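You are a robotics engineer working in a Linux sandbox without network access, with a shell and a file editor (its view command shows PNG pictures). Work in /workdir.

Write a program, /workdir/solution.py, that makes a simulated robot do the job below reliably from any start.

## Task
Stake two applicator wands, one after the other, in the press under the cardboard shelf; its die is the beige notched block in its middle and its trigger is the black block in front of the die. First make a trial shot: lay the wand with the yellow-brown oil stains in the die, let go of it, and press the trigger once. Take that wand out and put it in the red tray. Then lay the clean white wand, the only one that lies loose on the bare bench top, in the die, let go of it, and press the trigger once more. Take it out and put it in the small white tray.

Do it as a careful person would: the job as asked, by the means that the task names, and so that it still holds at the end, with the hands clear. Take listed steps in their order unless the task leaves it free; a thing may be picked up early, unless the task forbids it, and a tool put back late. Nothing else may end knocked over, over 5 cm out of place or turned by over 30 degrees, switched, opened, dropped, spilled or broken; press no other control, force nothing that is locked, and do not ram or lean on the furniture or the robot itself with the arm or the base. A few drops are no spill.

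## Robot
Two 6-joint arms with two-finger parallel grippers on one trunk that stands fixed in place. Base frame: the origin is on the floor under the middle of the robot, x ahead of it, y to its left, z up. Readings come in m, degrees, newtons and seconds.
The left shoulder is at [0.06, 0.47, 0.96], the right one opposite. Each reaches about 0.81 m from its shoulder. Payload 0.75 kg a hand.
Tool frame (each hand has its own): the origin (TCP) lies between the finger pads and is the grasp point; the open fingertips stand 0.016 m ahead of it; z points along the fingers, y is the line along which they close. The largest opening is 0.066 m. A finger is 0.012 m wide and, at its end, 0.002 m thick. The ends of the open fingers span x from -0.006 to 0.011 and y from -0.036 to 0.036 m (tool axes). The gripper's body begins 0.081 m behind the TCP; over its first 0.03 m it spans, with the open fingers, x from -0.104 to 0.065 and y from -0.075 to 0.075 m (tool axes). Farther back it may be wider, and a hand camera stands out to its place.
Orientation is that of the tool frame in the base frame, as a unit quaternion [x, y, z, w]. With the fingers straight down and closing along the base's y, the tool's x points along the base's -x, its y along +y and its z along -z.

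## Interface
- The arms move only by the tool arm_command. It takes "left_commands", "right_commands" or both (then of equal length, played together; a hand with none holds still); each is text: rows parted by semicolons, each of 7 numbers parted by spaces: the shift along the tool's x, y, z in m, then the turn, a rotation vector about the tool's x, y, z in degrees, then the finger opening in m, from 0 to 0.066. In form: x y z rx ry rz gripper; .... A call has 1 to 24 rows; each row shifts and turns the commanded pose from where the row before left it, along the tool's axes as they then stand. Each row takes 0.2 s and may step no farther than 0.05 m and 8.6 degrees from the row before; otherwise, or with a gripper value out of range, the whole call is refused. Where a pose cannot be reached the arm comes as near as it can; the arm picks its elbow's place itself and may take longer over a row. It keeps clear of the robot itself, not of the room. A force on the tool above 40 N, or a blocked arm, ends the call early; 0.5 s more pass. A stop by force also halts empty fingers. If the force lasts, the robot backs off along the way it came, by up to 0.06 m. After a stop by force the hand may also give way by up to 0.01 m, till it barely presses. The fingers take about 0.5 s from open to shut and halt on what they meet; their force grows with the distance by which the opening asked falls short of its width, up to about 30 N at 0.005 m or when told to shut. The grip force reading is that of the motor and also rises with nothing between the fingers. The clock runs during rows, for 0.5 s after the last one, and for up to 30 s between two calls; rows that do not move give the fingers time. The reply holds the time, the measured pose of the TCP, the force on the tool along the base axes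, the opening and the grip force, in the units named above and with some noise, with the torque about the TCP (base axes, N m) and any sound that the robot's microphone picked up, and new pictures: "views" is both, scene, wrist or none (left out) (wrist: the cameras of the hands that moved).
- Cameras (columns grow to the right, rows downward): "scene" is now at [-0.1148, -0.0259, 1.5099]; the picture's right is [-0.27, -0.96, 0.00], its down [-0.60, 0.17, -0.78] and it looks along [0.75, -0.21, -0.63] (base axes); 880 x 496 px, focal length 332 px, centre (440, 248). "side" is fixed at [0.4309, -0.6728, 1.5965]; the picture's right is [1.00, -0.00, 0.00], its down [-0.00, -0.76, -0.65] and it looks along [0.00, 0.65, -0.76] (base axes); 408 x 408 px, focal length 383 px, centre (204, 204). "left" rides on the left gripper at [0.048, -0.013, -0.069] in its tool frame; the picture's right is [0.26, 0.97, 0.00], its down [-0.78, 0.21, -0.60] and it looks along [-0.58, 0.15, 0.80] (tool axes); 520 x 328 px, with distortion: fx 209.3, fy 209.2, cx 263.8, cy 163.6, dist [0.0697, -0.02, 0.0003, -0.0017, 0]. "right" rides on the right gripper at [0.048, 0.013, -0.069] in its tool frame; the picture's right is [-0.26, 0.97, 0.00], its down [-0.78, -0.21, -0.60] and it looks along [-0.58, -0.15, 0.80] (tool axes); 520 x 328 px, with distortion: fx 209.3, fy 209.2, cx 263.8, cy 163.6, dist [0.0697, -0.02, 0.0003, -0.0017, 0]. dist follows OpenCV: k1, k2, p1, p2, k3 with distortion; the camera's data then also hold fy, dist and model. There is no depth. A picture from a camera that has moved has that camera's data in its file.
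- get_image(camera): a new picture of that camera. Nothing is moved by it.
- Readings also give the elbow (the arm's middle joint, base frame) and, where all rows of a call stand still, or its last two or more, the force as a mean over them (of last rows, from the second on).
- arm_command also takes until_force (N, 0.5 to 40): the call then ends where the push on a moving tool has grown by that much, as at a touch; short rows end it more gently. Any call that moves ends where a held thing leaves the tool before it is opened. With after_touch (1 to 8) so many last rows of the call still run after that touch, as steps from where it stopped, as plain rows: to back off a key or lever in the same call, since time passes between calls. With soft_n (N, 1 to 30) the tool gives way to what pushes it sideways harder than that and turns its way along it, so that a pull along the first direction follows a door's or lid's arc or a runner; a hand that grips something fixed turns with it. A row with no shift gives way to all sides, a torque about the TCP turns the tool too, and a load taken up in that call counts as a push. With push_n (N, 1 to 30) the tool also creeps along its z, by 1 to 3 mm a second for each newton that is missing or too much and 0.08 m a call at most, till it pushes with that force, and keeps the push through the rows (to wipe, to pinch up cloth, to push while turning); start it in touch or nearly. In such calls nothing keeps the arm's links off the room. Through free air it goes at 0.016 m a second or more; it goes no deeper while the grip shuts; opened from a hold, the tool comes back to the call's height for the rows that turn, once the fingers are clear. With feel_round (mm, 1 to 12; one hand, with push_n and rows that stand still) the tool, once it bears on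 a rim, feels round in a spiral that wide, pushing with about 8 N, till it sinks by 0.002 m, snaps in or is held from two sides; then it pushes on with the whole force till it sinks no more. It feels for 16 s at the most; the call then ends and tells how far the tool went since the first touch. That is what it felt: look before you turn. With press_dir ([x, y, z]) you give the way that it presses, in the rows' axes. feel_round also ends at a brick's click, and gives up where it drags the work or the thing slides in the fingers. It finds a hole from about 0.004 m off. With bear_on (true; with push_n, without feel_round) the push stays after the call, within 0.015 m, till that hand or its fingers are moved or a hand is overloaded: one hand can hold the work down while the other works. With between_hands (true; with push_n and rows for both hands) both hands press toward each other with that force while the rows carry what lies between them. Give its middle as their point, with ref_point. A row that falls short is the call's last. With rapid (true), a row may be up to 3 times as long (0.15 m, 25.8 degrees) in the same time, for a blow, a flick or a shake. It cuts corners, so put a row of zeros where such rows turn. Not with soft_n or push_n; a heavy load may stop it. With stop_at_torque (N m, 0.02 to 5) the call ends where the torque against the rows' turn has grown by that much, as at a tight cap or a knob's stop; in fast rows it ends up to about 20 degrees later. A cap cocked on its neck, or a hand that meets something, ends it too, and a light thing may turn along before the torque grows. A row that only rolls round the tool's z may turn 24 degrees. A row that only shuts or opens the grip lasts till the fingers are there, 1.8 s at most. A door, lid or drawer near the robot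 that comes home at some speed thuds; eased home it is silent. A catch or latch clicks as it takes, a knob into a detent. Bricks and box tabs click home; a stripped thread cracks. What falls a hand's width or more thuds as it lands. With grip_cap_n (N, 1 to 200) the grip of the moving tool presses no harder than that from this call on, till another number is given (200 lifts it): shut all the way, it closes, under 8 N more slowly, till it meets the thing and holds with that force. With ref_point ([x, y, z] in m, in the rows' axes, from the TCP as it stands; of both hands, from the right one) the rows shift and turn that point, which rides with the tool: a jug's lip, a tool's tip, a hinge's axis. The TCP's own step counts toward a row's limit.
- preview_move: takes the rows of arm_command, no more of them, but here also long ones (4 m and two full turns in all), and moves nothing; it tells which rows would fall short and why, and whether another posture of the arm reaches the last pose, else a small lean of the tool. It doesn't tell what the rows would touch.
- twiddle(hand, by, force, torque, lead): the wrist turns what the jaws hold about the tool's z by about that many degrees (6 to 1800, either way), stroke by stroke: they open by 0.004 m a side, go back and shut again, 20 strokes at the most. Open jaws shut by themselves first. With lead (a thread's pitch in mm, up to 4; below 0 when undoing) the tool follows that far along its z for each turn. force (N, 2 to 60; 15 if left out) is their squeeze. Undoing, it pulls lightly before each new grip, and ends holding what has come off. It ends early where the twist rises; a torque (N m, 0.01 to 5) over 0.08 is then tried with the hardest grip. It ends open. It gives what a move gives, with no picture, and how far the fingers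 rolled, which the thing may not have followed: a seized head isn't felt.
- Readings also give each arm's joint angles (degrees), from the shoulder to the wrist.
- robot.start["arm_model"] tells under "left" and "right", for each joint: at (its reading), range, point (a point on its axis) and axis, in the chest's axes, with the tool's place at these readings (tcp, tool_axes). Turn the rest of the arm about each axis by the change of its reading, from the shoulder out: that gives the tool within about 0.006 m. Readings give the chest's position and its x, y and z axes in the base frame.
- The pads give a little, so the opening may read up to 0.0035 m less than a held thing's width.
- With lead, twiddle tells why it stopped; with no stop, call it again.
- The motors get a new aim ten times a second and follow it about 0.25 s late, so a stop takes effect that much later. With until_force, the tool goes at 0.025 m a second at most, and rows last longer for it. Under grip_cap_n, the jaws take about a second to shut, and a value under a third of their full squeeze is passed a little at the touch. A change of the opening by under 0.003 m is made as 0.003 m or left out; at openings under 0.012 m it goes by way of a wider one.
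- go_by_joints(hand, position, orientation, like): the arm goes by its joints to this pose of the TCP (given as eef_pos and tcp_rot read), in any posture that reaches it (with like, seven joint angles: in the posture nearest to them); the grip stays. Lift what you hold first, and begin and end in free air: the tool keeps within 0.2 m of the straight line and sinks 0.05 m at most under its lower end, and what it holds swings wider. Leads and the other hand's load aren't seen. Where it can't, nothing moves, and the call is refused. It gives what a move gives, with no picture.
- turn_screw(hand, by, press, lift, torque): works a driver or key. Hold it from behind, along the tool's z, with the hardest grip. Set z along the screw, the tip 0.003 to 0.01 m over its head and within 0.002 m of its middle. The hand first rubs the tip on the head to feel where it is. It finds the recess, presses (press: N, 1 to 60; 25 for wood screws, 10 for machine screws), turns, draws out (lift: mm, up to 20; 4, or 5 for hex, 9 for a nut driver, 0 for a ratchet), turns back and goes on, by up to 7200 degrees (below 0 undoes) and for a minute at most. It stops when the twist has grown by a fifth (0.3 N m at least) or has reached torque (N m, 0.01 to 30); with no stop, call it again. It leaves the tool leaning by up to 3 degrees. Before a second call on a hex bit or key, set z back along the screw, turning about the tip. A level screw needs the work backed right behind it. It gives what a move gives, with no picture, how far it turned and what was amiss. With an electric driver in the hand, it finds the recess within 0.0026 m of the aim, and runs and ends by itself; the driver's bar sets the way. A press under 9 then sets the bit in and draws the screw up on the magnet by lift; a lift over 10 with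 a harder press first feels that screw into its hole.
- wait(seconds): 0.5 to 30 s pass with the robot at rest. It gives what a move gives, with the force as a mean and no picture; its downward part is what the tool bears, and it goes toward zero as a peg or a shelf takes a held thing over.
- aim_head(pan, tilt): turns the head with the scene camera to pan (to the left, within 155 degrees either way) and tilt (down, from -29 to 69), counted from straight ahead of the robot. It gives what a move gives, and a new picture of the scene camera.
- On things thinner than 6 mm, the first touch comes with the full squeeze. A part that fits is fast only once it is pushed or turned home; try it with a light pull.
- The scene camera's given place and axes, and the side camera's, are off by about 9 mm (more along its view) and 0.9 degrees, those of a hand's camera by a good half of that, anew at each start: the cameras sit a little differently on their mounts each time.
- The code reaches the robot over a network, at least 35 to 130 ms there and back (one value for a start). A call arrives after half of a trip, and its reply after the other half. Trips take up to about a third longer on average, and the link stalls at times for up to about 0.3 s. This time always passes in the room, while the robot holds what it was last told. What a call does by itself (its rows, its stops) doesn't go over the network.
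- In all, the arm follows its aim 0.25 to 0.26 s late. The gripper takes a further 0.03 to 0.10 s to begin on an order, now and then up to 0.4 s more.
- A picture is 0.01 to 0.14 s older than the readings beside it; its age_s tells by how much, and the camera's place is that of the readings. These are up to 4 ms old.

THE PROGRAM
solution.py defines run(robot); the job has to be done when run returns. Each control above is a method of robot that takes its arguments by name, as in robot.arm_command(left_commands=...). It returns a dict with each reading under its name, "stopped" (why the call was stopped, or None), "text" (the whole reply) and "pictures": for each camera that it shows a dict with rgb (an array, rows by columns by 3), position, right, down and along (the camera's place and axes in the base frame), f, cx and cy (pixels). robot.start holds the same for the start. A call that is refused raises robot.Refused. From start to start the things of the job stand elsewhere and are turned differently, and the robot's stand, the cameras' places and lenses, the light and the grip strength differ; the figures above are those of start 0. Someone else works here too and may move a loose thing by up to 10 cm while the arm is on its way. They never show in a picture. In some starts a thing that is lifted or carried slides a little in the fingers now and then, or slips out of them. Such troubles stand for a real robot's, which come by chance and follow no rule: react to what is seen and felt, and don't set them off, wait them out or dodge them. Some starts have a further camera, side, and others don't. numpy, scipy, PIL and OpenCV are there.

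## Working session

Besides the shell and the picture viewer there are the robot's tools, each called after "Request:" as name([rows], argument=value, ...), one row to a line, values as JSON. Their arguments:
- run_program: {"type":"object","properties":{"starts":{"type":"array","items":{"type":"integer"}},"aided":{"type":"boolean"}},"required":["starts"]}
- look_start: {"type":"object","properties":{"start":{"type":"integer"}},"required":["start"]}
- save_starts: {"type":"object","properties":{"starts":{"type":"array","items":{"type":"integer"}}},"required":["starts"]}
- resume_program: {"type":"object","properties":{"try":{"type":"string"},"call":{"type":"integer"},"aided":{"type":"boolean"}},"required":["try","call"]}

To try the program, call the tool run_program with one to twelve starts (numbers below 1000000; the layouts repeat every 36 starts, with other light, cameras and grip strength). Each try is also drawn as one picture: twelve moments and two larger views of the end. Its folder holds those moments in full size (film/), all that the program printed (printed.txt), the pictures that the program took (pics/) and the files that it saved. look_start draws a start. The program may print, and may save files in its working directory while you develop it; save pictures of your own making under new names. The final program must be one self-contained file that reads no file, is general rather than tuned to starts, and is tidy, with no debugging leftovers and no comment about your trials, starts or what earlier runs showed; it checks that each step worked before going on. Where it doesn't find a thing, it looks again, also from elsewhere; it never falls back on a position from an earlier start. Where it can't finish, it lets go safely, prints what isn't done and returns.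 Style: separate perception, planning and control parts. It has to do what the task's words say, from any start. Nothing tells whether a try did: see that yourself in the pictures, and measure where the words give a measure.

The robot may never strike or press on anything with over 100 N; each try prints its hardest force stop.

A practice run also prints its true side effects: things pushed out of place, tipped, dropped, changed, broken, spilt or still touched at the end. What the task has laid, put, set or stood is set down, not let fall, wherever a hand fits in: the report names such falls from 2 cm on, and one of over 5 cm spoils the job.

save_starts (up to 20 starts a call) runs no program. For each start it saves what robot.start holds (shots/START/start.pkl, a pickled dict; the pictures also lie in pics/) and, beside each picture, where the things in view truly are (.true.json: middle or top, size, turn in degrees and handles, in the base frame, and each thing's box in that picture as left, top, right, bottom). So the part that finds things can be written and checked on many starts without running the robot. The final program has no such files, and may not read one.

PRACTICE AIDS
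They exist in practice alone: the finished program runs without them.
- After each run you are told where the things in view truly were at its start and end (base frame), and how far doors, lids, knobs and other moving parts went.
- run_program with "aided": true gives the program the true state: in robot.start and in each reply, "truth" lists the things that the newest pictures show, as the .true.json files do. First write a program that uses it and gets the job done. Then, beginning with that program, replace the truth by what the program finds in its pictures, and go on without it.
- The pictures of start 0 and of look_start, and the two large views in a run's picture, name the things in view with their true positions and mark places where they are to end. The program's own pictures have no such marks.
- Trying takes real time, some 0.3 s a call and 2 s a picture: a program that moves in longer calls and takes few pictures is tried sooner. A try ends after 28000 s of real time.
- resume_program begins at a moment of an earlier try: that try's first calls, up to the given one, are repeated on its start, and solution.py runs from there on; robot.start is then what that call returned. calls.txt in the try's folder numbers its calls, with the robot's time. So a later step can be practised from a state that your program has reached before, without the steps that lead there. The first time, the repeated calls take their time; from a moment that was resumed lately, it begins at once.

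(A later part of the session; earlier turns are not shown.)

Request:
run_program(starts=[73008,73049,73088,73127,73166,73205,73244,73283,73322,73361,73399,73437])

```text
start 73008: the program ran to its end; ended at 589 s after 371 calls; force stops 0; side effects: none; picture: runs/060_start73008/film.png
truly, at the start (base frame, m): oil-stained wand middle [0.465, -0.347, 0.759], turned 0.0 degrees; middle press die top [0.485, -0.043, 0.787], turned -90.0 degrees; middle press trigger middle [0.474, -0.055, 0.785], slid to -0.0 (shut 0.0, open 0.003); reject tray middle [0.594, -0.346, 0.767], turned 159.0 degrees; applicator wand middle [0.495, 0.266, 0.759], turned -71.0 degrees; weighing tray middle [0.6, 0.335, 0.76], turned 0.0 degrees; flocked tip middle [0.461, 0.255, 0.759], turned -71.0 degrees; staking pin middle [0.511, -0.122, 0.796], slid to -0.0 (shut 0.0, open 0.006); masking tape roll middle [0.604, 0.208, 0.803], turned -20.0 degrees; flocked tip middle [0.465, -0.382, 0.759], turned 0.0 degrees; wide tape roll middle [0.603, 0.206, 0.772], turned -70.0 degrees; wand stem middle [0.696, 0.119, 0.905], turned 128.0 degrees; wand stem middle [0.708, 0.069, 0.905], turned 118.0 degrees; wand stem middle [0.694, 0.095, 0.905], turned -72.0 degrees; wand stem middle [0.696, 0.002, 0.905], turned 146.0 degrees; square bottle cap middle [0.485, 0.377, 0.763], turned -42.0 degrees
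truly, at the end (base frame, m): oil-stained wand middle [0.592, -0.347, 0.763], turned -97.0 degrees; middle press die top [0.485, -0.043, 0.787], turned -90.0 degrees; middle press trigger middle [0.474, -0.055, 0.785], slid to -0.0 (shut 0.0, open 0.003); reject tray middle [0.594, -0.346, 0.767], turned 159.0 degrees; applicator wand middle [0.591, 0.338, 0.762], turned -108.0 degrees; weighing tray middle [0.6, 0.335, 0.76], turned 0.0 degrees; square bottle cap middle [0.485, 0.377, 0.763], turned -42.0 degrees; masking tape roll middle [0.604, 0.208, 0.803], turned -20.0 degrees; staking pin middle [0.511, -0.122, 0.796], slid to -0.0 (shut 0.0, open 0.006); wide tape roll middle [0.603, 0.206, 0.772], turned -70.0 degrees; staking pin middle [0.511, 0.011, 0.796], slid to -0.0 (shut 0.0, open 0.006); flocked tip middle [0.625, 0.338, 0.758], turned -112.0 degrees; wand stem middle [0.696, 0.119, 0.905], turned 128.0 degrees; fan head middle [0.542, 0.572, 0.878], turned to -0.0 degrees (shut 0.0, open 45.0); fan rotor middle [0.542, 0.578, 0.88], turned to 0.0 degrees (shut 0.0, open 360.0); tissue pack middle [0.617, 0.452, 0.767], turned -8.0 degrees
truly, parts that move: middle press trigger slides from 0 (shut) to 3 (open) mm: -0 at the start, -0 to 3 on the way, -0 at the end; staking pin slides from 0 (shut) to 6 (open) mm: -0 at the start, -0 to 4.9 on the way, -0 at the end; fan head turns from 0 (shut) to 45 (open) degrees: -0 at the start, -0 to -0 on the way, -0 at the end; fan rotor turns from 0 (shut) to 360 (open) degrees: 0 at the start, 0 to 0 on the way, 0 at the end; middle press air lever turns from 90 (shut) to 0 (open) degrees: 0 at the start, 0 to 0 on the way, 0 at the end; fan switch slides from 0 (shut) to 12 (open) mm: 0 at the start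, 0 to 0 on the way, 0 at the end
both wands are staked and in their trays

start 73049: the program ran to its end; ended at 546 s after 320 calls; force stops 0; side effects: none; picture: runs/060_start73049/film.png
truly, at the start (base frame, m): oil-stained wand middle [0.465, -0.347, 0.759], turned 0.0 degrees; middle press die top [0.485, -0.043, 0.787], turned -90.0 degrees; middle press trigger middle [0.474, -0.055, 0.785], slid to -0.0 (shut 0.0, open 0.003); reject tray middle [0.552, -0.441, 0.767], turned -83.0 degrees; applicator wand middle [0.495, 0.266, 0.759], turned -71.0 degrees; weighing tray middle [0.6, 0.335, 0.76], turned 0.0 degrees; flocked tip middle [0.461, 0.255, 0.759], turned -71.0 degrees; masking tape roll middle [0.604, 0.208, 0.803], turned -20.0 degrees; wand stem middle [0.696, 0.119, 0.905], turned 128.0 degrees; staking pin middle [0.511, -0.122, 0.796], slid to -0.0 (shut 0.0, open 0.006); wide tape roll middle [0.603, 0.206, 0.772], turned -70.0 degrees; wand stem middle [0.708, 0.069, 0.905], turned 118.0 degrees; wand stem middle [0.694, 0.095, 0.905], turned -72.0 degrees; wand stem middle [0.696, 0.002, 0.905], turned 146.0 degrees; square bottle cap middle [0.485, 0.377, 0.763], turned -42.0 degrees; wand stem middle [0.721, 0.001, 0.905], turned 178.0 degrees
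truly, at the end (base frame, m): oil-stained wand middle [0.55, -0.449, 0.763], turned 56.0 degrees; middle press die top [0.485, -0.043, 0.787], turned -90.0 degrees; middle press trigger middle [0.474, -0.055, 0.785], slid to -0.0 (shut 0.0, open 0.003); reject tray middle [0.552, -0.441, 0.767], turned -83.0 degrees; applicator wand middle [0.588, 0.326, 0.763], turned 77.0 degrees; weighing tray middle [0.6, 0.335, 0.76], turned 0.0 degrees; square bottle cap middle [0.485, 0.377, 0.763], turned -42.0 degrees; masking tape roll middle [0.604, 0.208, 0.803], turned -20.0 degrees; wide tape roll middle [0.603, 0.206, 0.772], turned -70.0 degrees; staking pin middle [0.511, 0.011, 0.796], slid to -0.0 (shut 0.0, open 0.006); flocked tip middle [0.622, 0.318, 0.763], turned 76.0 degrees; wand stem middle [0.696, 0.119, 0.905], turned 128.0 degrees; fan head middle [0.542, 0.572, 0.878], turned to -0.0 degrees (shut 0.0, open 45.0); fan rotor middle [0.542, 0.578, 0.88], turned to 0.0 degrees (shut 0.0, open 360.0); tissue pack middle [0.617, 0.452, 0.767], turned -8.0 degrees; wand stem middle [0.694, 0.095, 0.905], turned -72.0 degrees
truly, parts that move: middle press trigger slides from 0 (shut) to 3 (open) mm: -0 at the start, -0 to 3 on the way, -0 at the end; staking pin slides from 0 (shut) to 6 (open) mm: -0 at the start, -0 to 5 on the way, -0 at the end; fan head turns from 0 (shut) to 45 (open) degrees: -0 at the start, -0 to -0 on the way, -0 at the end; fan rotor turns from 0 (shut) to 360 (open) degrees: 0 at the start, 0 to 0 on the way, 0 at the end; middle press air lever turns from 90 (shut) to 0 (open) degrees: 0 at the start, 0 to 0 on the way, 0 at the end; fan switch slides from 0 (shut) to 12 (open) mm: 0 at the start, 0 to 0 on the way, 0 at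 the end
both wands are staked and in their trays

start 73088: the program ran to its end; ended at 495 s after 296 calls; force stops 0; side effects: none; picture: runs/060_start73088/film.png
truly, at the start (base frame, m): oil-stained wand middle [0.515, -0.347, 0.759], turned 0.0 degrees; middle press die top [0.535, -0.043, 0.787], turned -90.0 degrees; middle press trigger middle [0.524, -0.055, 0.785], slid to -0.0 (shut 0.0, open 0.003); reject tray middle [0.714, -0.452, 0.767], turned 142.0 degrees; applicator wand middle [0.545, 0.266, 0.759], turned -71.0 degrees; weighing tray middle [0.65, 0.335, 0.76], turned 0.0 degrees; staking pin middle [0.561, 0.011, 0.796], slid to -0.0 (shut 0.0, open 0.006); flocked tip middle [0.511, 0.255, 0.759], turned -71.0 degrees; staking pin middle [0.561, -0.122, 0.796], slid to -0.0 (shut 0.0, open 0.006); masking tape roll middle [0.654, 0.208, 0.803], turned -20.0 degrees; wide tape roll middle [0.653, 0.206, 0.772], turned -70.0 degrees; wand stem middle [0.746, 0.119, 0.905], turned 128.0 degrees; square bottle cap middle [0.535, 0.377, 0.763], turned -42.0 degrees; wand stem middle [0.758, 0.069, 0.905], turned 118.0 degrees; wand stem middle [0.746, 0.002, 0.905], turned 146.0 degrees; wand stem middle [0.744, 0.095, 0.905], turned -72.0 degrees
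truly, at the end (base frame, m): oil-stained wand middle [0.721, -0.448, 0.762], turned 75.0 degrees; middle press die top [0.535, -0.043, 0.787], turned -90.0 degrees; middle press trigger middle [0.524, -0.055, 0.785], slid to -0.0 (shut 0.0, open 0.003); reject tray middle [0.714, -0.452, 0.767], turned 142.0 degrees; applicator wand middle [0.639, 0.343, 0.762], turned 111.0 degrees; weighing tray middle [0.65, 0.335, 0.76], turned 0.0 degrees; square bottle cap middle [0.535, 0.377, 0.763], turned -42.0 degrees; masking tape roll middle [0.654, 0.208, 0.803], turned -20.0 degrees; wide tape roll middle [0.653, 0.206, 0.772], turned -70.0 degrees; staking pin middle [0.561, 0.011, 0.796], slid to -0.0 (shut 0.0, open 0.006); flocked tip middle [0.674, 0.344, 0.758], turned 111.0 degrees; wand stem middle [0.746, 0.119, 0.905], turned 128.0 degrees; fan head middle [0.592, 0.572, 0.878], turned to -0.0 degrees (shut 0.0, open 45.0); fan rotor middle [0.592, 0.578, 0.88], turned to 0.0 degrees (shut 0.0, open 360.0); tissue pack middle [0.667, 0.452, 0.767], turned -8.0 degrees; wand stem middle [0.744, 0.095, 0.905], turned -72.0 degrees
truly, parts that move: middle press trigger slides from 0 (shut) to 3 (open) mm: -0 at the start, -0 to 3 on the way, -0 at the end; staking pin slides from 0 (shut) to 6 (open) mm: -0 at the start, -0 to 6 on the way, -0 at the end; fan head turns from 0 (shut) to 45 (open) degrees: -0 at the start, -0 to -0 on the way, -0 at the end; fan rotor turns from 0 (shut) to 360 (open) degrees: 0 at the start, 0 to 0 on the way, 0 at the end; middle press air lever turns from 90 (shut) to 0 (open) degrees: 0 at the start, 0 to 0 on the way, 0 at the end; fan switch slides from 0 (shut) to 12 (open) mm: 0 at the start, 0 to 0 on the way, 0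 at the end
both wands are staked and in their trays

start 73127: the program ran to its end; ended at 519 s after 314 calls; force stops 0; side effects: none; picture: runs/060_start73127/film.png
truly, at the start (base frame, m): oil-stained wand middle [0.515, -0.397, 0.759], turned 0.0 degrees; middle press die top [0.535, -0.093, 0.787], turned -90.0 degrees; middle press trigger middle [0.524, -0.105, 0.785], slid to -0.0 (shut 0.0, open 0.003); reject tray middle [0.612, -0.439, 0.767], turned 84.0 degrees; applicator wand middle [0.545, 0.216, 0.759], turned -71.0 degrees; weighing tray middle [0.65, 0.285, 0.76], turned 0.0 degrees; staking pin middle [0.561, -0.172, 0.796], slid to -0.0 (shut 0.0, open 0.006); wand stem middle [0.746, -0.048, 0.905], turned 146.0 degrees
truly, at the end (base frame, m): oil-stained wand middle [0.613, -0.433, 0.762], turned -167.0 degrees; middle press die top [0.535, -0.093, 0.787], turned -90.0 degrees; middle press trigger middle [0.524, -0.105, 0.785], slid to -0.0 (shut 0.0, open 0.003); reject tray middle [0.612, -0.439, 0.767], turned 84.0 degrees; applicator wand middle [0.64, 0.297, 0.762], turned -96.0 degrees; weighing tray middle [0.65, 0.285, 0.76], turned 0.0 degrees; square bottle cap middle [0.535, 0.327, 0.763], turned -42.0 degrees; masking tape roll middle [0.654, 0.158, 0.803], turned -20.0 degrees; wide tape roll middle [0.653, 0.156, 0.772], turned -70.0 degrees; staking pin middle [0.561, -0.039, 0.796], slid to -0.0 (shut 0.0, open 0.006); flocked tip middle [0.674, 0.304, 0.758], turned -96.0 degrees; fan head middle [0.592, 0.522, 0.878], turned to -0.0 degrees (shut 0.0, open 45.0); wand stem middle [0.746, 0.069, 0.905], turned 128.0 degrees; fan rotor middle [0.592, 0.528, 0.88], turned to 0.0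 degrees (shut 0.0, open 360.0); tissue pack middle [0.667, 0.402, 0.767], turned -8.0 degrees; wand stem middle [0.744, 0.045, 0.905], turned -72.0 degrees
truly, parts that move: middle press trigger slides from 0 (shut) to 3 (open) mm: -0 at the start, -0 to 3 on the way, -0 at the end; staking pin slides from 0 (shut) to 6 (open) mm: -0 at the start, -0 to 4.9 on the way, -0 at the end; fan head turns from 0 (shut) to 45 (open) degrees: -0 at the start, -0 to -0 on the way, -0 at the end; fan rotor turns from 0 (shut) to 360 (open) degrees: 0 at the start, 0 to 0 on the way, 0 at the end; middle press air lever turns from 90 (shut) to 0 (open) degrees: 0 at the start, 0 to 0 on the way, 0 at the end; fan switch slides from 0 (shut) to 12 (open) mm: 0 at the start, 0 to 0 on the way, 0 at the end
both wands are staked and in their trays

start 73166: the program ran to its end; ended at 536 s after 308 calls; force stops 0; side effects: none; picture: runs/060_start73166/film.png
truly, at the start (base frame, m): oil-stained wand middle [0.465, -0.347, 0.759], turned 0.0 degrees; middle press die top [0.485, -0.043, 0.787], turned -90.0 degrees; middle press trigger middle [0.474, -0.055, 0.785], slid to -0.0 (shut 0.0, open 0.003); reject tray middle [0.623, -0.435, 0.767], turned 64.0 degrees; applicator wand middle [0.495, 0.266, 0.759], turned -71.0 degrees; weighing tray middle [0.618, 0.326, 0.76], turned 174.0 degrees; staking pin middle [0.511, -0.122, 0.796], slid to -0.0 (shut 0.0, open 0.006); staking pin middle [0.511, 0.011, 0.796], slid to -0.0 (shut 0.0, open 0.006); wand stem middle [0.696, 0.002, 0.905], turned 146.0 degrees; masking tape roll middle [0.604, 0.208, 0.803], turned -20.0 degrees; wand stem middle [0.696, 0.119, 0.905], turned 128.0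 degrees
truly, at the end (base frame, m): oil-stained wand middle [0.628, -0.429, 0.763], turned 156.0 degrees; middle press die top [0.485, -0.043, 0.787], turned -90.0 degrees; middle press trigger middle [0.474, -0.055, 0.785], slid to -0.0 (shut 0.0, open 0.003); reject tray middle [0.623, -0.435, 0.767], turned 64.0 degrees; applicator wand middle [0.603, 0.31, 0.763], turned 69.0 degrees; weighing tray middle [0.618, 0.326, 0.76], turned 174.0 degrees; square bottle cap middle [0.485, 0.377, 0.763], turned -42.0 degrees; masking tape roll middle [0.604, 0.208, 0.803], turned -20.0 degrees; wide tape roll middle [0.603, 0.206, 0.772], turned -70.0 degrees; staking pin middle [0.511, 0.011, 0.796], slid to -0.0 (shut 0.0, open 0.006); flocked tip middle [0.635, 0.298, 0.763], turned 69.0 degrees; fan head middle [0.542, 0.572, 0.878], turned to -0.0 degrees (shut 0.0, open 45.0); wand stem middle [0.696, 0.119, 0.905], turned 128.0 degrees; fan rotor middle [0.542, 0.578, 0.88], turned to 0.0 degrees (shut 0.0, open 360.0); tissue pack middle [0.617, 0.452, 0.767], turned -8.0 degrees; wand stem middle [0.694, 0.095, 0.905], turned -72.0 degrees
truly, parts that move: middle press trigger slides from 0 (shut) to 3 (open) mm: -0 at the start, -0 to 3 on the way, -0 at the end; staking pin slides from 0 (shut) to 6 (open) mm: -0 at the start, -0 to 4.9 on the way, -0 at the end; fan head turns from 0 (shut) to 45 (open) degrees: -0 at the start, -0 to -0 on the way, -0 at the end; fan rotor turns from 0 (shut) to 360 (open) degrees: 0 at the start, 0 to 0 on the way, 0 at the end; middle press air lever turns from 90 (shut) to 0 (open) degrees: 0 at the start, 0 to 0 on the way, 0 at the end; fan switch slides from 0 (shut) to 12 (open) mm: 0 at the start, 0 to 0 on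 the way, 0 at the end; stapler arm turns from 0 (shut) to 9 (open) degrees: -0 at the start, -0 to -0 on the way, -0 at the end
both wands are staked and in their trays

start 73205: the program ran to its end; ended at 554 s after 368 calls; force stops 0; side effects: none; picture: runs/060_start73205/film.png
truly, at the start (base frame, m): oil-stained wand middle [0.515, -0.297, 0.759], turned 0.0 degrees; middle press die top [0.535, 0.007, 0.787], turned -90.0 degrees; middle press trigger middle [0.524, -0.005, 0.785], slid to -0.0 (shut 0.0, open 0.003); reject tray middle [0.682, -0.401, 0.767], turned 176.0 degrees; applicator wand middle [0.544, 0.316, 0.759], turned -71.0 degrees; weighing tray middle [0.65, 0.385, 0.76], turned 0.0 degrees; staking pin middle [0.561, 0.061, 0.796], slid to -0.0 (shut 0.0, open 0.006); flocked tip middle [0.511, 0.305, 0.759], turned -71.0 degrees; staking pin middle [0.561, -0.072, 0.796], slid to -0.0 (shut 0.0, open 0.006); masking tape roll middle [0.654, 0.258, 0.803], turned -20.0 degrees; wide tape roll middle [0.653, 0.256, 0.772], turned -70.0 degrees; wand stem middle [0.746, 0.169, 0.905], turned 128.0 degrees; square bottle cap middle [0.535, 0.427, 0.763], turned -42.0 degrees; wand stem middle [0.758, 0.12, 0.905], turned 118.0 degrees; wand stem middle [0.746, 0.052, 0.905], turned 146.0 degrees
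truly, at the end (base frame, m): oil-stained wand middle [0.688, -0.399, 0.762], turned 106.0 degrees; middle press die top [0.535, 0.007, 0.787], turned -90.0 degrees; middle press trigger middle [0.524, -0.005, 0.785], slid to -0.0 (shut 0.0, open 0.003); reject tray middle [0.682, -0.401, 0.767], turned 176.0 degrees; applicator wand middle [0.638, 0.392, 0.763], turned -90.0 degrees; weighing tray middle [0.65, 0.385, 0.76], turned 0.0 degrees; square bottle cap middle [0.535, 0.427, 0.763], turned -42.0 degrees; masking tape roll middle [0.654, 0.258, 0.803], turned -20.0 degrees; wide tape roll middle [0.653, 0.256, 0.772], turned -70.0 degrees; staking pin middle [0.561, 0.061, 0.796], slid to -0.0 (shut 0.0, open 0.006); flocked tip middle [0.673, 0.392, 0.763], turned -91.0 degrees; wand stem middle [0.746, 0.169, 0.905], turned 128.0 degrees; fan head middle [0.592, 0.622, 0.878], turned to -0.0 degrees (shut 0.0, open 45.0); fan rotor middle [0.592, 0.628, 0.88], turned to 0.0 degrees (shut 0.0, open 360.0); tissue pack middle [0.667, 0.502, 0.767], turned -8.0 degrees; wand stem middle [0.744, 0.145, 0.905], turned -72.0 degrees
truly, parts that move: middle press trigger slides from 0 (shut) to 3 (open) mm: -0 at the start, -0 to 3 on the way, -0 at the end; staking pin slides from 0 (shut) to 6 (open) mm: -0 at the start, -0 to 4.9 on the way, -0 at the end; fan head turns from 0 (shut) to 45 (open) degrees: -0 at the start, -0 to -0 on the way, -0 at the end; fan rotor turns from 0 (shut) to 360 (open) degrees: 0 at the start, 0 to 0 on the way, 0 at the end; middle press air lever turns from 90 (shut) to 0 (open) degrees: 0 at the start, 0 to 0 on the way, 0 at the end; fan switch slides from 0 (shut) to 12 (open) mm: 0 at the start, 0 to 0 on the way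, 0 at the end
both wands are staked and in their trays

start 73244: the program ran to its end; ended at 495 s after 314 calls; force stops 0; side effects: none; picture: runs/060_start73244/film.png
truly, at the start (base frame, m): oil-stained wand middle [0.515, -0.347, 0.759], turned 0.0 degrees; middle press die top [0.535, -0.043, 0.787], turned -90.0 degrees; middle press trigger middle [0.524, -0.055, 0.785], slid to -0.0 (shut 0.0, open 0.003); reject tray middle [0.672, -0.481, 0.767], turned 8.0 degrees; applicator wand middle [0.545, 0.266, 0.759], turned -71.0 degrees; weighing tray middle [0.65, 0.335, 0.76], turned 0.0 degrees; staking pin middle [0.561, -0.122, 0.796], slid to -0.0 (shut 0.0, open 0.006); flocked tip middle [0.511, 0.255, 0.759], turned -71.0 degrees; flocked tip middle [0.515, -0.382, 0.759], turned 0.0 degrees; masking tape roll middle [0.654, 0.208, 0.803], turned -20.0 degrees; square bottle cap middle [0.535, 0.377, 0.763], turned -42.0 degrees; wide tape roll middle [0.653, 0.206, 0.772], turned -70.0 degrees; wand stem middle [0.746, 0.119, 0.905], turned 128.0 degrees; wand stem middle [0.758, 0.069, 0.905], turned 118.0 degrees; wand stem middle [0.744, 0.095, 0.905], turned -72.0 degrees; wand stem middle [0.746, 0.002, 0.905], turned 146.0 degrees
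truly, at the end (base frame, m): oil-stained wand middle [0.678, -0.491, 0.762], turned 106.0 degrees; middle press die top [0.535, -0.043, 0.787], turned -90.0 degrees; middle press trigger middle [0.524, -0.055, 0.785], slid to -0.0 (shut 0.0, open 0.003); reject tray middle [0.672, -0.481, 0.767], turned 8.0 degrees; applicator wand middle [0.644, 0.335, 0.762], turned -105.0 degrees; weighing tray middle [0.65, 0.335, 0.76], turned 0.0 degrees; square bottle cap middle [0.535, 0.377, 0.763], turned -42.0 degrees; masking tape roll middle [0.654, 0.208, 0.803], turned -20.0 degrees; staking pin middle [0.561, -0.122, 0.796], slid to -0.0 (shut 0.0, open 0.006); wide tape roll middle [0.653, 0.206, 0.772], turned -70.0 degrees; staking pin middle [0.561, 0.011, 0.796], slid to -0.0 (shut 0.0, open 0.006); flocked tip middle [0.678, 0.329, 0.758], turned -105.0 degrees; wand stem middle [0.746, 0.119, 0.905], turned 128.0 degrees; fan head middle [0.592, 0.572, 0.878], turned to -0.0 degrees (shut 0.0, open 45.0); fan rotor middle [0.592, 0.578, 0.88], turned to 0.0 degrees (shut 0.0, open 360.0); wand stem middle [0.744, 0.095, 0.905], turned -72.0 degrees
truly, parts that move: middle press trigger slides from 0 (shut) to 3 (open) mm: -0 at the start, -0 to 3 on the way, -0 at the end; staking pin slides from 0 (shut) to 6 (open) mm: -0 at the start, -0 to 4.9 on the way, -0 at the end; fan head turns from 0 (shut) to 45 (open) degrees: -0 at the start, -0 to -0 on the way, -0 at the end; fan rotor turns from 0 (shut) to 360 (open) degrees: 0 at the start, 0 to 0 on the way, 0 at the end; middle press air lever turns from 90 (shut) to 0 (open) degrees: 0 at the start, 0 to 0 on the way, 0 at the end; fan switch slides from 0 (shut) to 12 (open) mm: 0 at the start,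 0 to 0 on the way, 0 at the end
both wands are staked and in their trays

start 73283: the program ran to its end; ended at 537 s after 314 calls; force stops 0; side effects: none; picture: runs/060_start73283/film.png
truly, at the start (base frame, m): oil-stained wand middle [0.465, -0.347, 0.759], turned 0.0 degrees; middle press die top [0.485, -0.043, 0.787], turned -90.0 degrees; middle press trigger middle [0.474, -0.055, 0.785], slid to -0.0 (shut 0.0, open 0.003); reject tray middle [0.556, -0.486, 0.767], turned -16.0 degrees; applicator wand middle [0.494, 0.266, 0.759], turned -71.0 degrees; weighing tray middle [0.6, 0.335, 0.76], turned 0.0 degrees; staking pin middle [0.511, 0.011, 0.796], slid to -0.0 (shut 0.0, open 0.006); flocked tip middle [0.461, 0.255, 0.759], turned -71.0 degrees; staking pin middle [0.511, -0.122, 0.796], slid to -0.0 (shut 0.0, open 0.006); wand stem middle [0.696, 0.119, 0.905], turned 128.0 degrees; masking tape roll middle [0.604, 0.208, 0.803], turned -20.0 degrees; wand stem middle [0.708, 0.07, 0.905], turned 118.0 degrees; wand stem middle [0.696, 0.002, 0.905], turned 146.0 degrees; wand stem middle [0.694, 0.095, 0.905], turned -72.0 degrees; wide tape roll middle [0.603, 0.206, 0.772], turned -70.0 degrees; wand stem middle [0.721, 0.001, 0.905], turned 178.0 degrees
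truly, at the end (base frame, m): oil-stained wand middle [0.56, -0.488, 0.762], turned 93.0 degrees; middle press die top [0.485, -0.043, 0.787], turned -90.0 degrees; middle press trigger middle [0.474, -0.055, 0.785], slid to -0.0 (shut 0.0, open 0.003); reject tray middle [0.556, -0.486, 0.767], turned -16.0 degrees; applicator wand middle [0.587, 0.344, 0.763], turned 90.0 degrees; weighing tray middle [0.6, 0.335, 0.76], turned 0.0 degrees; square bottle cap middle [0.485, 0.377, 0.763], turned -42.0 degrees; masking tape roll middle [0.604, 0.208, 0.803], turned -20.0 degrees; wide tape roll middle [0.603, 0.206, 0.772], turned -70.0 degrees; staking pin middle [0.511, 0.011, 0.796], slid to -0.0 (shut 0.0, open 0.006); flocked tip middle [0.622, 0.344, 0.763], turned 90.0 degrees; wand stem middle [0.696, 0.119, 0.905], turned 128.0 degrees; fan head middle [0.542, 0.572, 0.878], turned to -0.0 degrees (shut 0.0, open 45.0); fan rotor middle [0.542, 0.578, 0.88], turned to 0.0 degrees (shut 0.0, open 360.0); wand stem middle [0.694, 0.095, 0.905], turned -72.0 degrees; tissue pack middle [0.617, 0.452, 0.767], turned -8.0 degrees
truly, parts that move: middle press trigger slides from 0 (shut) to 3 (open) mm: -0 at the start, -0 to 3 on the way, -0 at the end; staking pin slides from 0 (shut) to 6 (open) mm: -0 at the start, -0 to 4.9 on the way, -0 at the end; fan head turns from 0 (shut) to 45 (open) degrees: -0 at the start, -0 to -0 on the way, -0 at the end; fan rotor turns from 0 (shut) to 360 (open) degrees: 0 at the start, 0 to 0 on the way, 0 at the end; middle press air lever turns from 90 (shut) to 0 (open) degrees: 0 at the start, 0 to 0 on the way, 0 at the end; fan switch slides from 0 (shut) to 12 (open) mm: 0 at the start, 0 to 0 on the way, 0 at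 the end
both wands are staked and in their trays

start 73322: the program ran to its end; ended at 521 s after 320 calls; force stops 0; side effects: none; picture: runs/060_start73322/film.png
truly, at the start (base frame, m): oil-stained wand middle [0.465, -0.297, 0.759], turned 0.0 degrees; middle press die top [0.485, 0.007, 0.787], turned -90.0 degrees; middle press trigger middle [0.474, -0.005, 0.785], slid to -0.0 (shut 0.0, open 0.003); reject tray middle [0.561, -0.348, 0.767], turned 99.0 degrees; applicator wand middle [0.495, 0.316, 0.759], turned -71.0 degrees; weighing tray middle [0.6, 0.385, 0.76], turned 0.0 degrees; flocked tip middle [0.465, -0.332, 0.759], turned 0.0 degrees; staking pin middle [0.511, 0.061, 0.796], slid to -0.0 (shut 0.0, open 0.006); flocked tip middle [0.461, 0.305, 0.759], turned -71.0 degrees; wand stem middle [0.696, 0.052, 0.905], turned 146.0 degrees; wand stem middle [0.696, 0.169, 0.905], turned 128.0 degrees; wand stem middle [0.721, 0.051, 0.905], turned 178.0 degrees; masking tape roll middle [0.604, 0.258, 0.803], turned -20.0 degrees; wand stem middle [0.708, 0.119, 0.905], turned 118.0 degrees; cardboard sheet middle [0.737, 0.038, 0.892], turned -90.0 degrees; wand stem middle [0.694, 0.145, 0.905], turned -72.0 degrees
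truly, at the end (base frame, m): oil-stained wand middle [0.562, -0.354, 0.762], turned 77.0 degrees; middle press die top [0.485, 0.007, 0.787], turned -90.0 degrees; middle press trigger middle [0.474, -0.005, 0.785], slid to -0.0 (shut 0.0, open 0.003); reject tray middle [0.561, -0.348, 0.767], turned 99.0 degrees; applicator wand middle [0.586, 0.382, 0.762], turned 88.0 degrees; weighing tray middle [0.6, 0.385, 0.76], turned 0.0 degrees; square bottle cap middle [0.485, 0.427, 0.763], turned -42.0 degrees; masking tape roll middle [0.604, 0.258, 0.803], turned -20.0 degrees; wide tape roll middle [0.603, 0.256, 0.772], turned -70.0 degrees; staking pin middle [0.511, 0.061, 0.796], slid to -0.0 (shut 0.0, open 0.006); flocked tip middle [0.619, 0.371, 0.758], turned 90.0 degrees; wand stem middle [0.696, 0.169, 0.905], turned 128.0 degrees; fan head middle [0.542, 0.622, 0.878], turned to -0.0 degrees (shut 0.0, open 45.0); fan rotor middle [0.542, 0.628, 0.88], turned to 0.0 degrees (shut 0.0, open 360.0); wand stem middle [0.694, 0.145, 0.905], turned -72.0 degrees; tissue pack middle [0.617, 0.502, 0.767], turned -8.0 degrees
truly, parts that move: middle press trigger slides from 0 (shut) to 3 (open) mm: -0 at the start, -0 to 3 on the way, -0 at the end; staking pin slides from 0 (shut) to 6 (open) mm: -0 at the start, -0 to 4.9 on the way, -0 at the end; fan head turns from 0 (shut) to 45 (open) degrees: -0 at the start, -0 to -0 on the way, -0 at the end; fan rotor turns from 0 (shut) to 360 (open) degrees: 0 at the start, 0 to 0 on the way, 0 at the end; middle press air lever turns from 90 (shut) to 0 (open) degrees: 0 at the start, 0 to 0 on the way, 0 at the end; fan switch slides from 0 (shut) to 12 (open) mm: 0 at the start, 0 to 0 on the way, 0 at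 the end
both wands are staked and in their trays

start 73361: the program ran to its end; ended at 533 s after 309 calls; force stops 0; side effects: none; picture: runs/060_start73361/film.png
truly, at the start (base frame, m): oil-stained wand middle [0.465, -0.297, 0.759], turned 0.0 degrees; middle press die top [0.485, 0.007, 0.787], turned -90.0 degrees; middle press trigger middle [0.474, -0.005, 0.785], slid to -0.0 (shut 0.0, open 0.003); reject tray middle [0.579, -0.33, 0.767], turned -23.0 degrees; applicator wand middle [0.495, 0.316, 0.759], turned -71.0 degrees; weighing tray middle [0.6, 0.385, 0.76], turned 0.0 degrees; staking pin middle [0.511, 0.061, 0.796], slid to -0.0 (shut 0.0, open 0.006); flocked tip middle [0.465, -0.332, 0.759], turned 0.0 degrees; masking tape roll middle [0.604, 0.258, 0.803], turned -20.0 degrees; wand stem middle [0.696, 0.169, 0.905], turned 128.0 degrees; wand stem middle [0.708, 0.119, 0.905], turned 118.0 degrees; wide tape roll middle [0.603, 0.256, 0.772], turned -70.0 degrees; wand stem middle [0.696, 0.052, 0.905], turned 146.0 degrees; wand stem middle [0.694, 0.145, 0.905], turned -72.0 degrees; wand stem middle [0.721, 0.051, 0.905], turned 178.0 degrees; square bottle cap middle [0.485, 0.427, 0.763], turned -42.0 degrees
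truly, at the end (base frame, m): oil-stained wand middle [0.584, -0.321, 0.762], turned 109.0 degrees; middle press die top [0.485, 0.007, 0.787], turned -90.0 degrees; middle press trigger middle [0.474, -0.005, 0.785], slid to -0.0 (shut 0.0, open 0.003); reject tray middle [0.579, -0.33, 0.767], turned -23.0 degrees; applicator wand middle [0.589, 0.377, 0.762], turned 98.0 degrees; weighing tray middle [0.6, 0.385, 0.76], turned 0.0 degrees; square bottle cap middle [0.485, 0.427, 0.763], turned -42.0 degrees; masking tape roll middle [0.604, 0.258, 0.803], turned -20.0 degrees; staking pin middle [0.511, -0.072, 0.796], slid to -0.0 (shut 0.0, open 0.006); wide tape roll middle [0.603, 0.256, 0.772], turned -70.0 degrees; staking pin middle [0.511, 0.061, 0.796], slid to -0.0 (shut 0.0, open 0.006); flocked tip middle [0.623, 0.371, 0.758], turned 98.0 degrees; wand stem middle [0.696, 0.169, 0.905], turned 128.0 degrees; fan head middle [0.542, 0.622, 0.878], turned to -0.0 degrees (shut 0.0, open 45.0); wand stem middle [0.694, 0.145, 0.905], turned -72.0 degrees; tissue pack middle [0.617, 0.502, 0.767], turned -8.0 degrees
truly, parts that move: middle press trigger slides from 0 (shut) to 3 (open) mm: -0 at the start, -0 to 3 on the way, -0 at the end; staking pin slides from 0 (shut) to 6 (open) mm: -0 at the start, -0 to 4.9 on the way, -0 at the end; fan head turns from 0 (shut) to 45 (open) degrees: -0 at the start, -0 to -0 on the way, -0 at the end; fan rotor turns from 0 (shut) to 360 (open) degrees: 0 at the start, 0 to 0 on the way, 0 at the end; middle press air lever turns from 90 (shut) to 0 (open) degrees: 0 at the start, 0 to 0 on the way, 0 at the end; fan switch slides from 0 (shut) to 12 (open) mm: 0 at the start, 0 to 0 on the way, 0 at the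 end
both wands are staked and in their trays

start 73399: the program ran to its end; ended at 514 s after 308 calls; force stops 0; side effects: none; picture: runs/060_start73399/film.png
truly, at the start (base frame, m): oil-stained wand middle [0.515, -0.397, 0.759], turned 0.0 degrees; middle press die top [0.535, -0.093, 0.787], turned -90.0 degrees; middle press trigger middle [0.524, -0.105, 0.785], slid to -0.0 (shut 0.0, open 0.003); reject tray middle [0.644, -0.401, 0.767], turned 146.0 degrees; applicator wand middle [0.545, 0.216, 0.759], turned -71.0 degrees; weighing tray middle [0.65, 0.285, 0.76], turned 0.0 degrees; staking pin middle [0.561, -0.172, 0.796], slid to -0.0 (shut 0.0, open 0.006); flocked tip middle [0.511, 0.205, 0.759], turned -71.0 degrees; wand stem middle [0.746, -0.048, 0.905], turned 146.0 degrees; masking tape roll middle [0.654, 0.158, 0.803], turned -20.0 degrees; square bottle cap middle [0.535, 0.327, 0.763], turned -42.0 degrees; wand stem middle [0.771, -0.049, 0.905], turned 178.0 degrees; wide tape roll middle [0.653, 0.156, 0.772], turned -70.0 degrees; wand stem middle [0.746, 0.069, 0.905], turned 128.0 degrees; plastic bag middle [0.781, -0.039, 0.912]; cardboard sheet middle [0.787, -0.062, 0.892], turned -90.0 degrees
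truly, at the end (base frame, m): oil-stained wand middle [0.647, -0.408, 0.763], turned -163.0 degrees; middle press die top [0.535, -0.093, 0.787], turned -90.0 degrees; middle press trigger middle [0.524, -0.105, 0.785], slid to -0.0 (shut 0.0, open 0.003); reject tray middle [0.644, -0.401, 0.767], turned 146.0 degrees; applicator wand middle [0.639, 0.286, 0.762], turned 79.0 degrees; weighing tray middle [0.65, 0.285, 0.76], turned 0.0 degrees; square bottle cap middle [0.535, 0.327, 0.763], turned -42.0 degrees; masking tape roll middle [0.654, 0.158, 0.803], turned -20.0 degrees; wide tape roll middle [0.653, 0.156, 0.772], turned -70.0 degrees; staking pin middle [0.561, -0.039, 0.796], slid to -0.0 (shut 0.0, open 0.006); flocked tip middle [0.673, 0.28, 0.758], turned 79.0 degrees; fan head middle [0.592, 0.522, 0.878], turned to -0.0 degrees (shut 0.0, open 45.0); wand stem middle [0.746, 0.069, 0.905], turned 128.0 degrees; fan rotor middle [0.592, 0.528, 0.88], turned to 0.0 degrees (shut 0.0, open 360.0); tissue pack middle [0.667, 0.402, 0.767], turned -8.0 degrees; wand stem middle [0.744, 0.045, 0.905], turned -72.0 degrees
truly, parts that move: middle press trigger slides from 0 (shut) to 3 (open) mm: -0 at the start, -0 to 3 on the way, -0 at the end; staking pin slides from 0 (shut) to 6 (open) mm: -0 at the start, -0 to 4.9 on the way, -0 at the end; fan head turns from 0 (shut) to 45 (open) degrees: -0 at the start, -0 to -0 on the way, -0 at the end; fan rotor turns from 0 (shut) to 360 (open) degrees: 0 at the start, 0 to 0 on the way, 0 at the end; middle press air lever turns from 90 (shut) to 0 (open) degrees: 0 at the start, 0 to 0 on the way, 0 at the end; fan switch slides from 0 (shut) to 12 (open) mm: 0 at the start, 0 to 0 on the way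, 0 at the end
both wands are staked and in their trays

start 73437: the program ran to its end; ended at 605 s after 367 calls; force stops 0; side effects: none; picture: runs/060_start73437/film.png
truly, at the start (base frame, m): oil-stained wand middle [0.465, -0.247, 0.759], turned 0.0 degrees; middle press die top [0.485, 0.057, 0.787], turned -90.0 degrees; middle press trigger middle [0.474, 0.045, 0.785], slid to -0.0 (shut 0.0, open 0.003); reject tray middle [0.625, -0.29, 0.767], turned -167.0 degrees; applicator wand middle [0.495, 0.366, 0.759], turned -71.0 degrees; weighing tray middle [0.6, 0.435, 0.76], turned 0.0 degrees; flocked tip middle [0.461, 0.355, 0.759], turned -71.0 degrees; wand stem middle [0.696, 0.219, 0.905], turned 128.0 degrees; masking tape roll middle [0.604, 0.308, 0.803], turned -20.0 degrees; staking pin middle [0.511, -0.022, 0.796], slid to -0.0 (shut 0.0, open 0.006); wand stem middle [0.708, 0.169, 0.905], turned 118.0 degrees; wand stem middle [0.694, 0.195, 0.905], turned -72.0 degrees; wide tape roll middle [0.603, 0.306, 0.772], turned -70.0 degrees; wand stem middle [0.696, 0.102, 0.905], turned 146.0 degrees; square bottle cap middle [0.485, 0.477, 0.763], turned -42.0 degrees; plastic bag middle [0.731, 0.111, 0.912]
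truly, at the end (base frame, m): oil-stained wand middle [0.633, -0.299, 0.762], turned 109.0 degrees; middle press die top [0.485, 0.057, 0.787], turned -90.0 degrees; middle press trigger middle [0.474, 0.045, 0.785], slid to -0.0 (shut 0.0, open 0.003); reject tray middle [0.625, -0.29, 0.767], turned -167.0 degrees; applicator wand middle [0.591, 0.428, 0.763], turned 81.0 degrees; weighing tray middle [0.6, 0.435, 0.76], turned 0.0 degrees; square bottle cap middle [0.485, 0.477, 0.763], turned -42.0 degrees; masking tape roll middle [0.604, 0.308, 0.803], turned -20.0 degrees; wide tape roll middle [0.603, 0.306, 0.772], turned -70.0 degrees; staking pin middle [0.511, 0.111, 0.796], slid to -0.0 (shut 0.0, open 0.006); flocked tip middle [0.625, 0.423, 0.763], turned 81.0 degrees; wand stem middle [0.696, 0.219, 0.905], turned 128.0 degrees; fan head middle [0.542, 0.672, 0.878], turned to -0.0 degrees (shut 0.0, open 45.0); fan rotor middle [0.542, 0.678, 0.88], turned to 0.0 degrees (shut 0.0, open 360.0); wand stem middle [0.694, 0.195, 0.905], turned -72.0 degrees; tissue pack middle [0.617, 0.552, 0.767], turned -8.0 degrees
truly, parts that move: middle press trigger slides from 0 (shut) to 3 (open) mm: -0 at the start, -0 to 3 on the way, -0 at the end; staking pin slides from 0 (shut) to 6 (open) mm: -0 at the start, -0 to 4.9 on the way, -0 at the end; fan head turns from 0 (shut) to 45 (open) degrees: -0 at the start, -0 to -0 on the way, -0 at the end; fan rotor turns from 0 (shut) to 360 (open) degrees: 0 at the start, 0 to 0 on the way, 0 at the end; middle press air lever turns from 90 (shut) to 0 (open) degrees: 0 at the start, 0 to 0 on the way, 0 at the end; fan switch slides from 0 (shut) to 12 (open) mm: 0 at the start, 0 to 0 on the way, 0 at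 the end
both wands are staked and in their trays
```

```bash
cd /workdir && cat endv.py && ls runs/060_start73008 && python endv.py 060_start73008 060_start73049 060_start73088 060_start73127 060_start73166 060_start73205 && cp tmp/endv.png tmp/endv_a.png && python endv.py 060_start73244 060_start73283 060_start73322 060_start73361 060_start73399 060_start73437 && cp tmp/endv.png tmp/endv_b.png; for d in runs/060_*; do echo $d; cat $d/printed.txt; done
```

```text
import sys,glob
from PIL import Image
# last two pictures of the right camera over the red tray, last of the left, and a zoom of the film's frame with the second press
rows=[]
for r in sys.argv[1:]:
    d=glob.glob('runs/'+r)[0]
    R=sorted(glob.glob(d+'/pics/*_right.png')); L=sorted(glob.glob(d+'/pics/*_left.png'))
    firstL=int(L[1].split('/')[-1][:3])
    R1=[f for f in R if int(f.split('/')[-1][:3])<firstL]
    rows.append([R1[-1],R[-1],L[-1]])
W,H=416,262
im=Image.new('RGB',(3*W,H*len(rows)))
for i,r in enumerate(rows):
    for j,f in enumerate(r): im.paste(Image.open(f).convert('RGB').resize((W,H),Image.LANCZOS),(j*W,i*H))
im.save('tmp/endv.png')
calls.txt
film
film.png
pics
printed.txt
solution.py
runs/060_start73008
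both wands are staked and in their trays
runs/060_start73049
both wands are staked and in their trays
runs/060_start73088
both wands are staked and in their trays
runs/060_start73127
both wands are staked and in their trays
runs/060_start73166
both wands are staked and in their trays
runs/060_start73205
both wands are staked and in their trays
runs/060_start73244
both wands are staked and in their trays
runs/060_start73283
both wands are staked and in their trays
runs/060_start73322
both wands are staked and in their trays
runs/060_start73361
both wands are staked and in their trays
runs/060_start73399
both wands are staked and in their trays
runs/060_start73437
both wands are staked and in their trays
```

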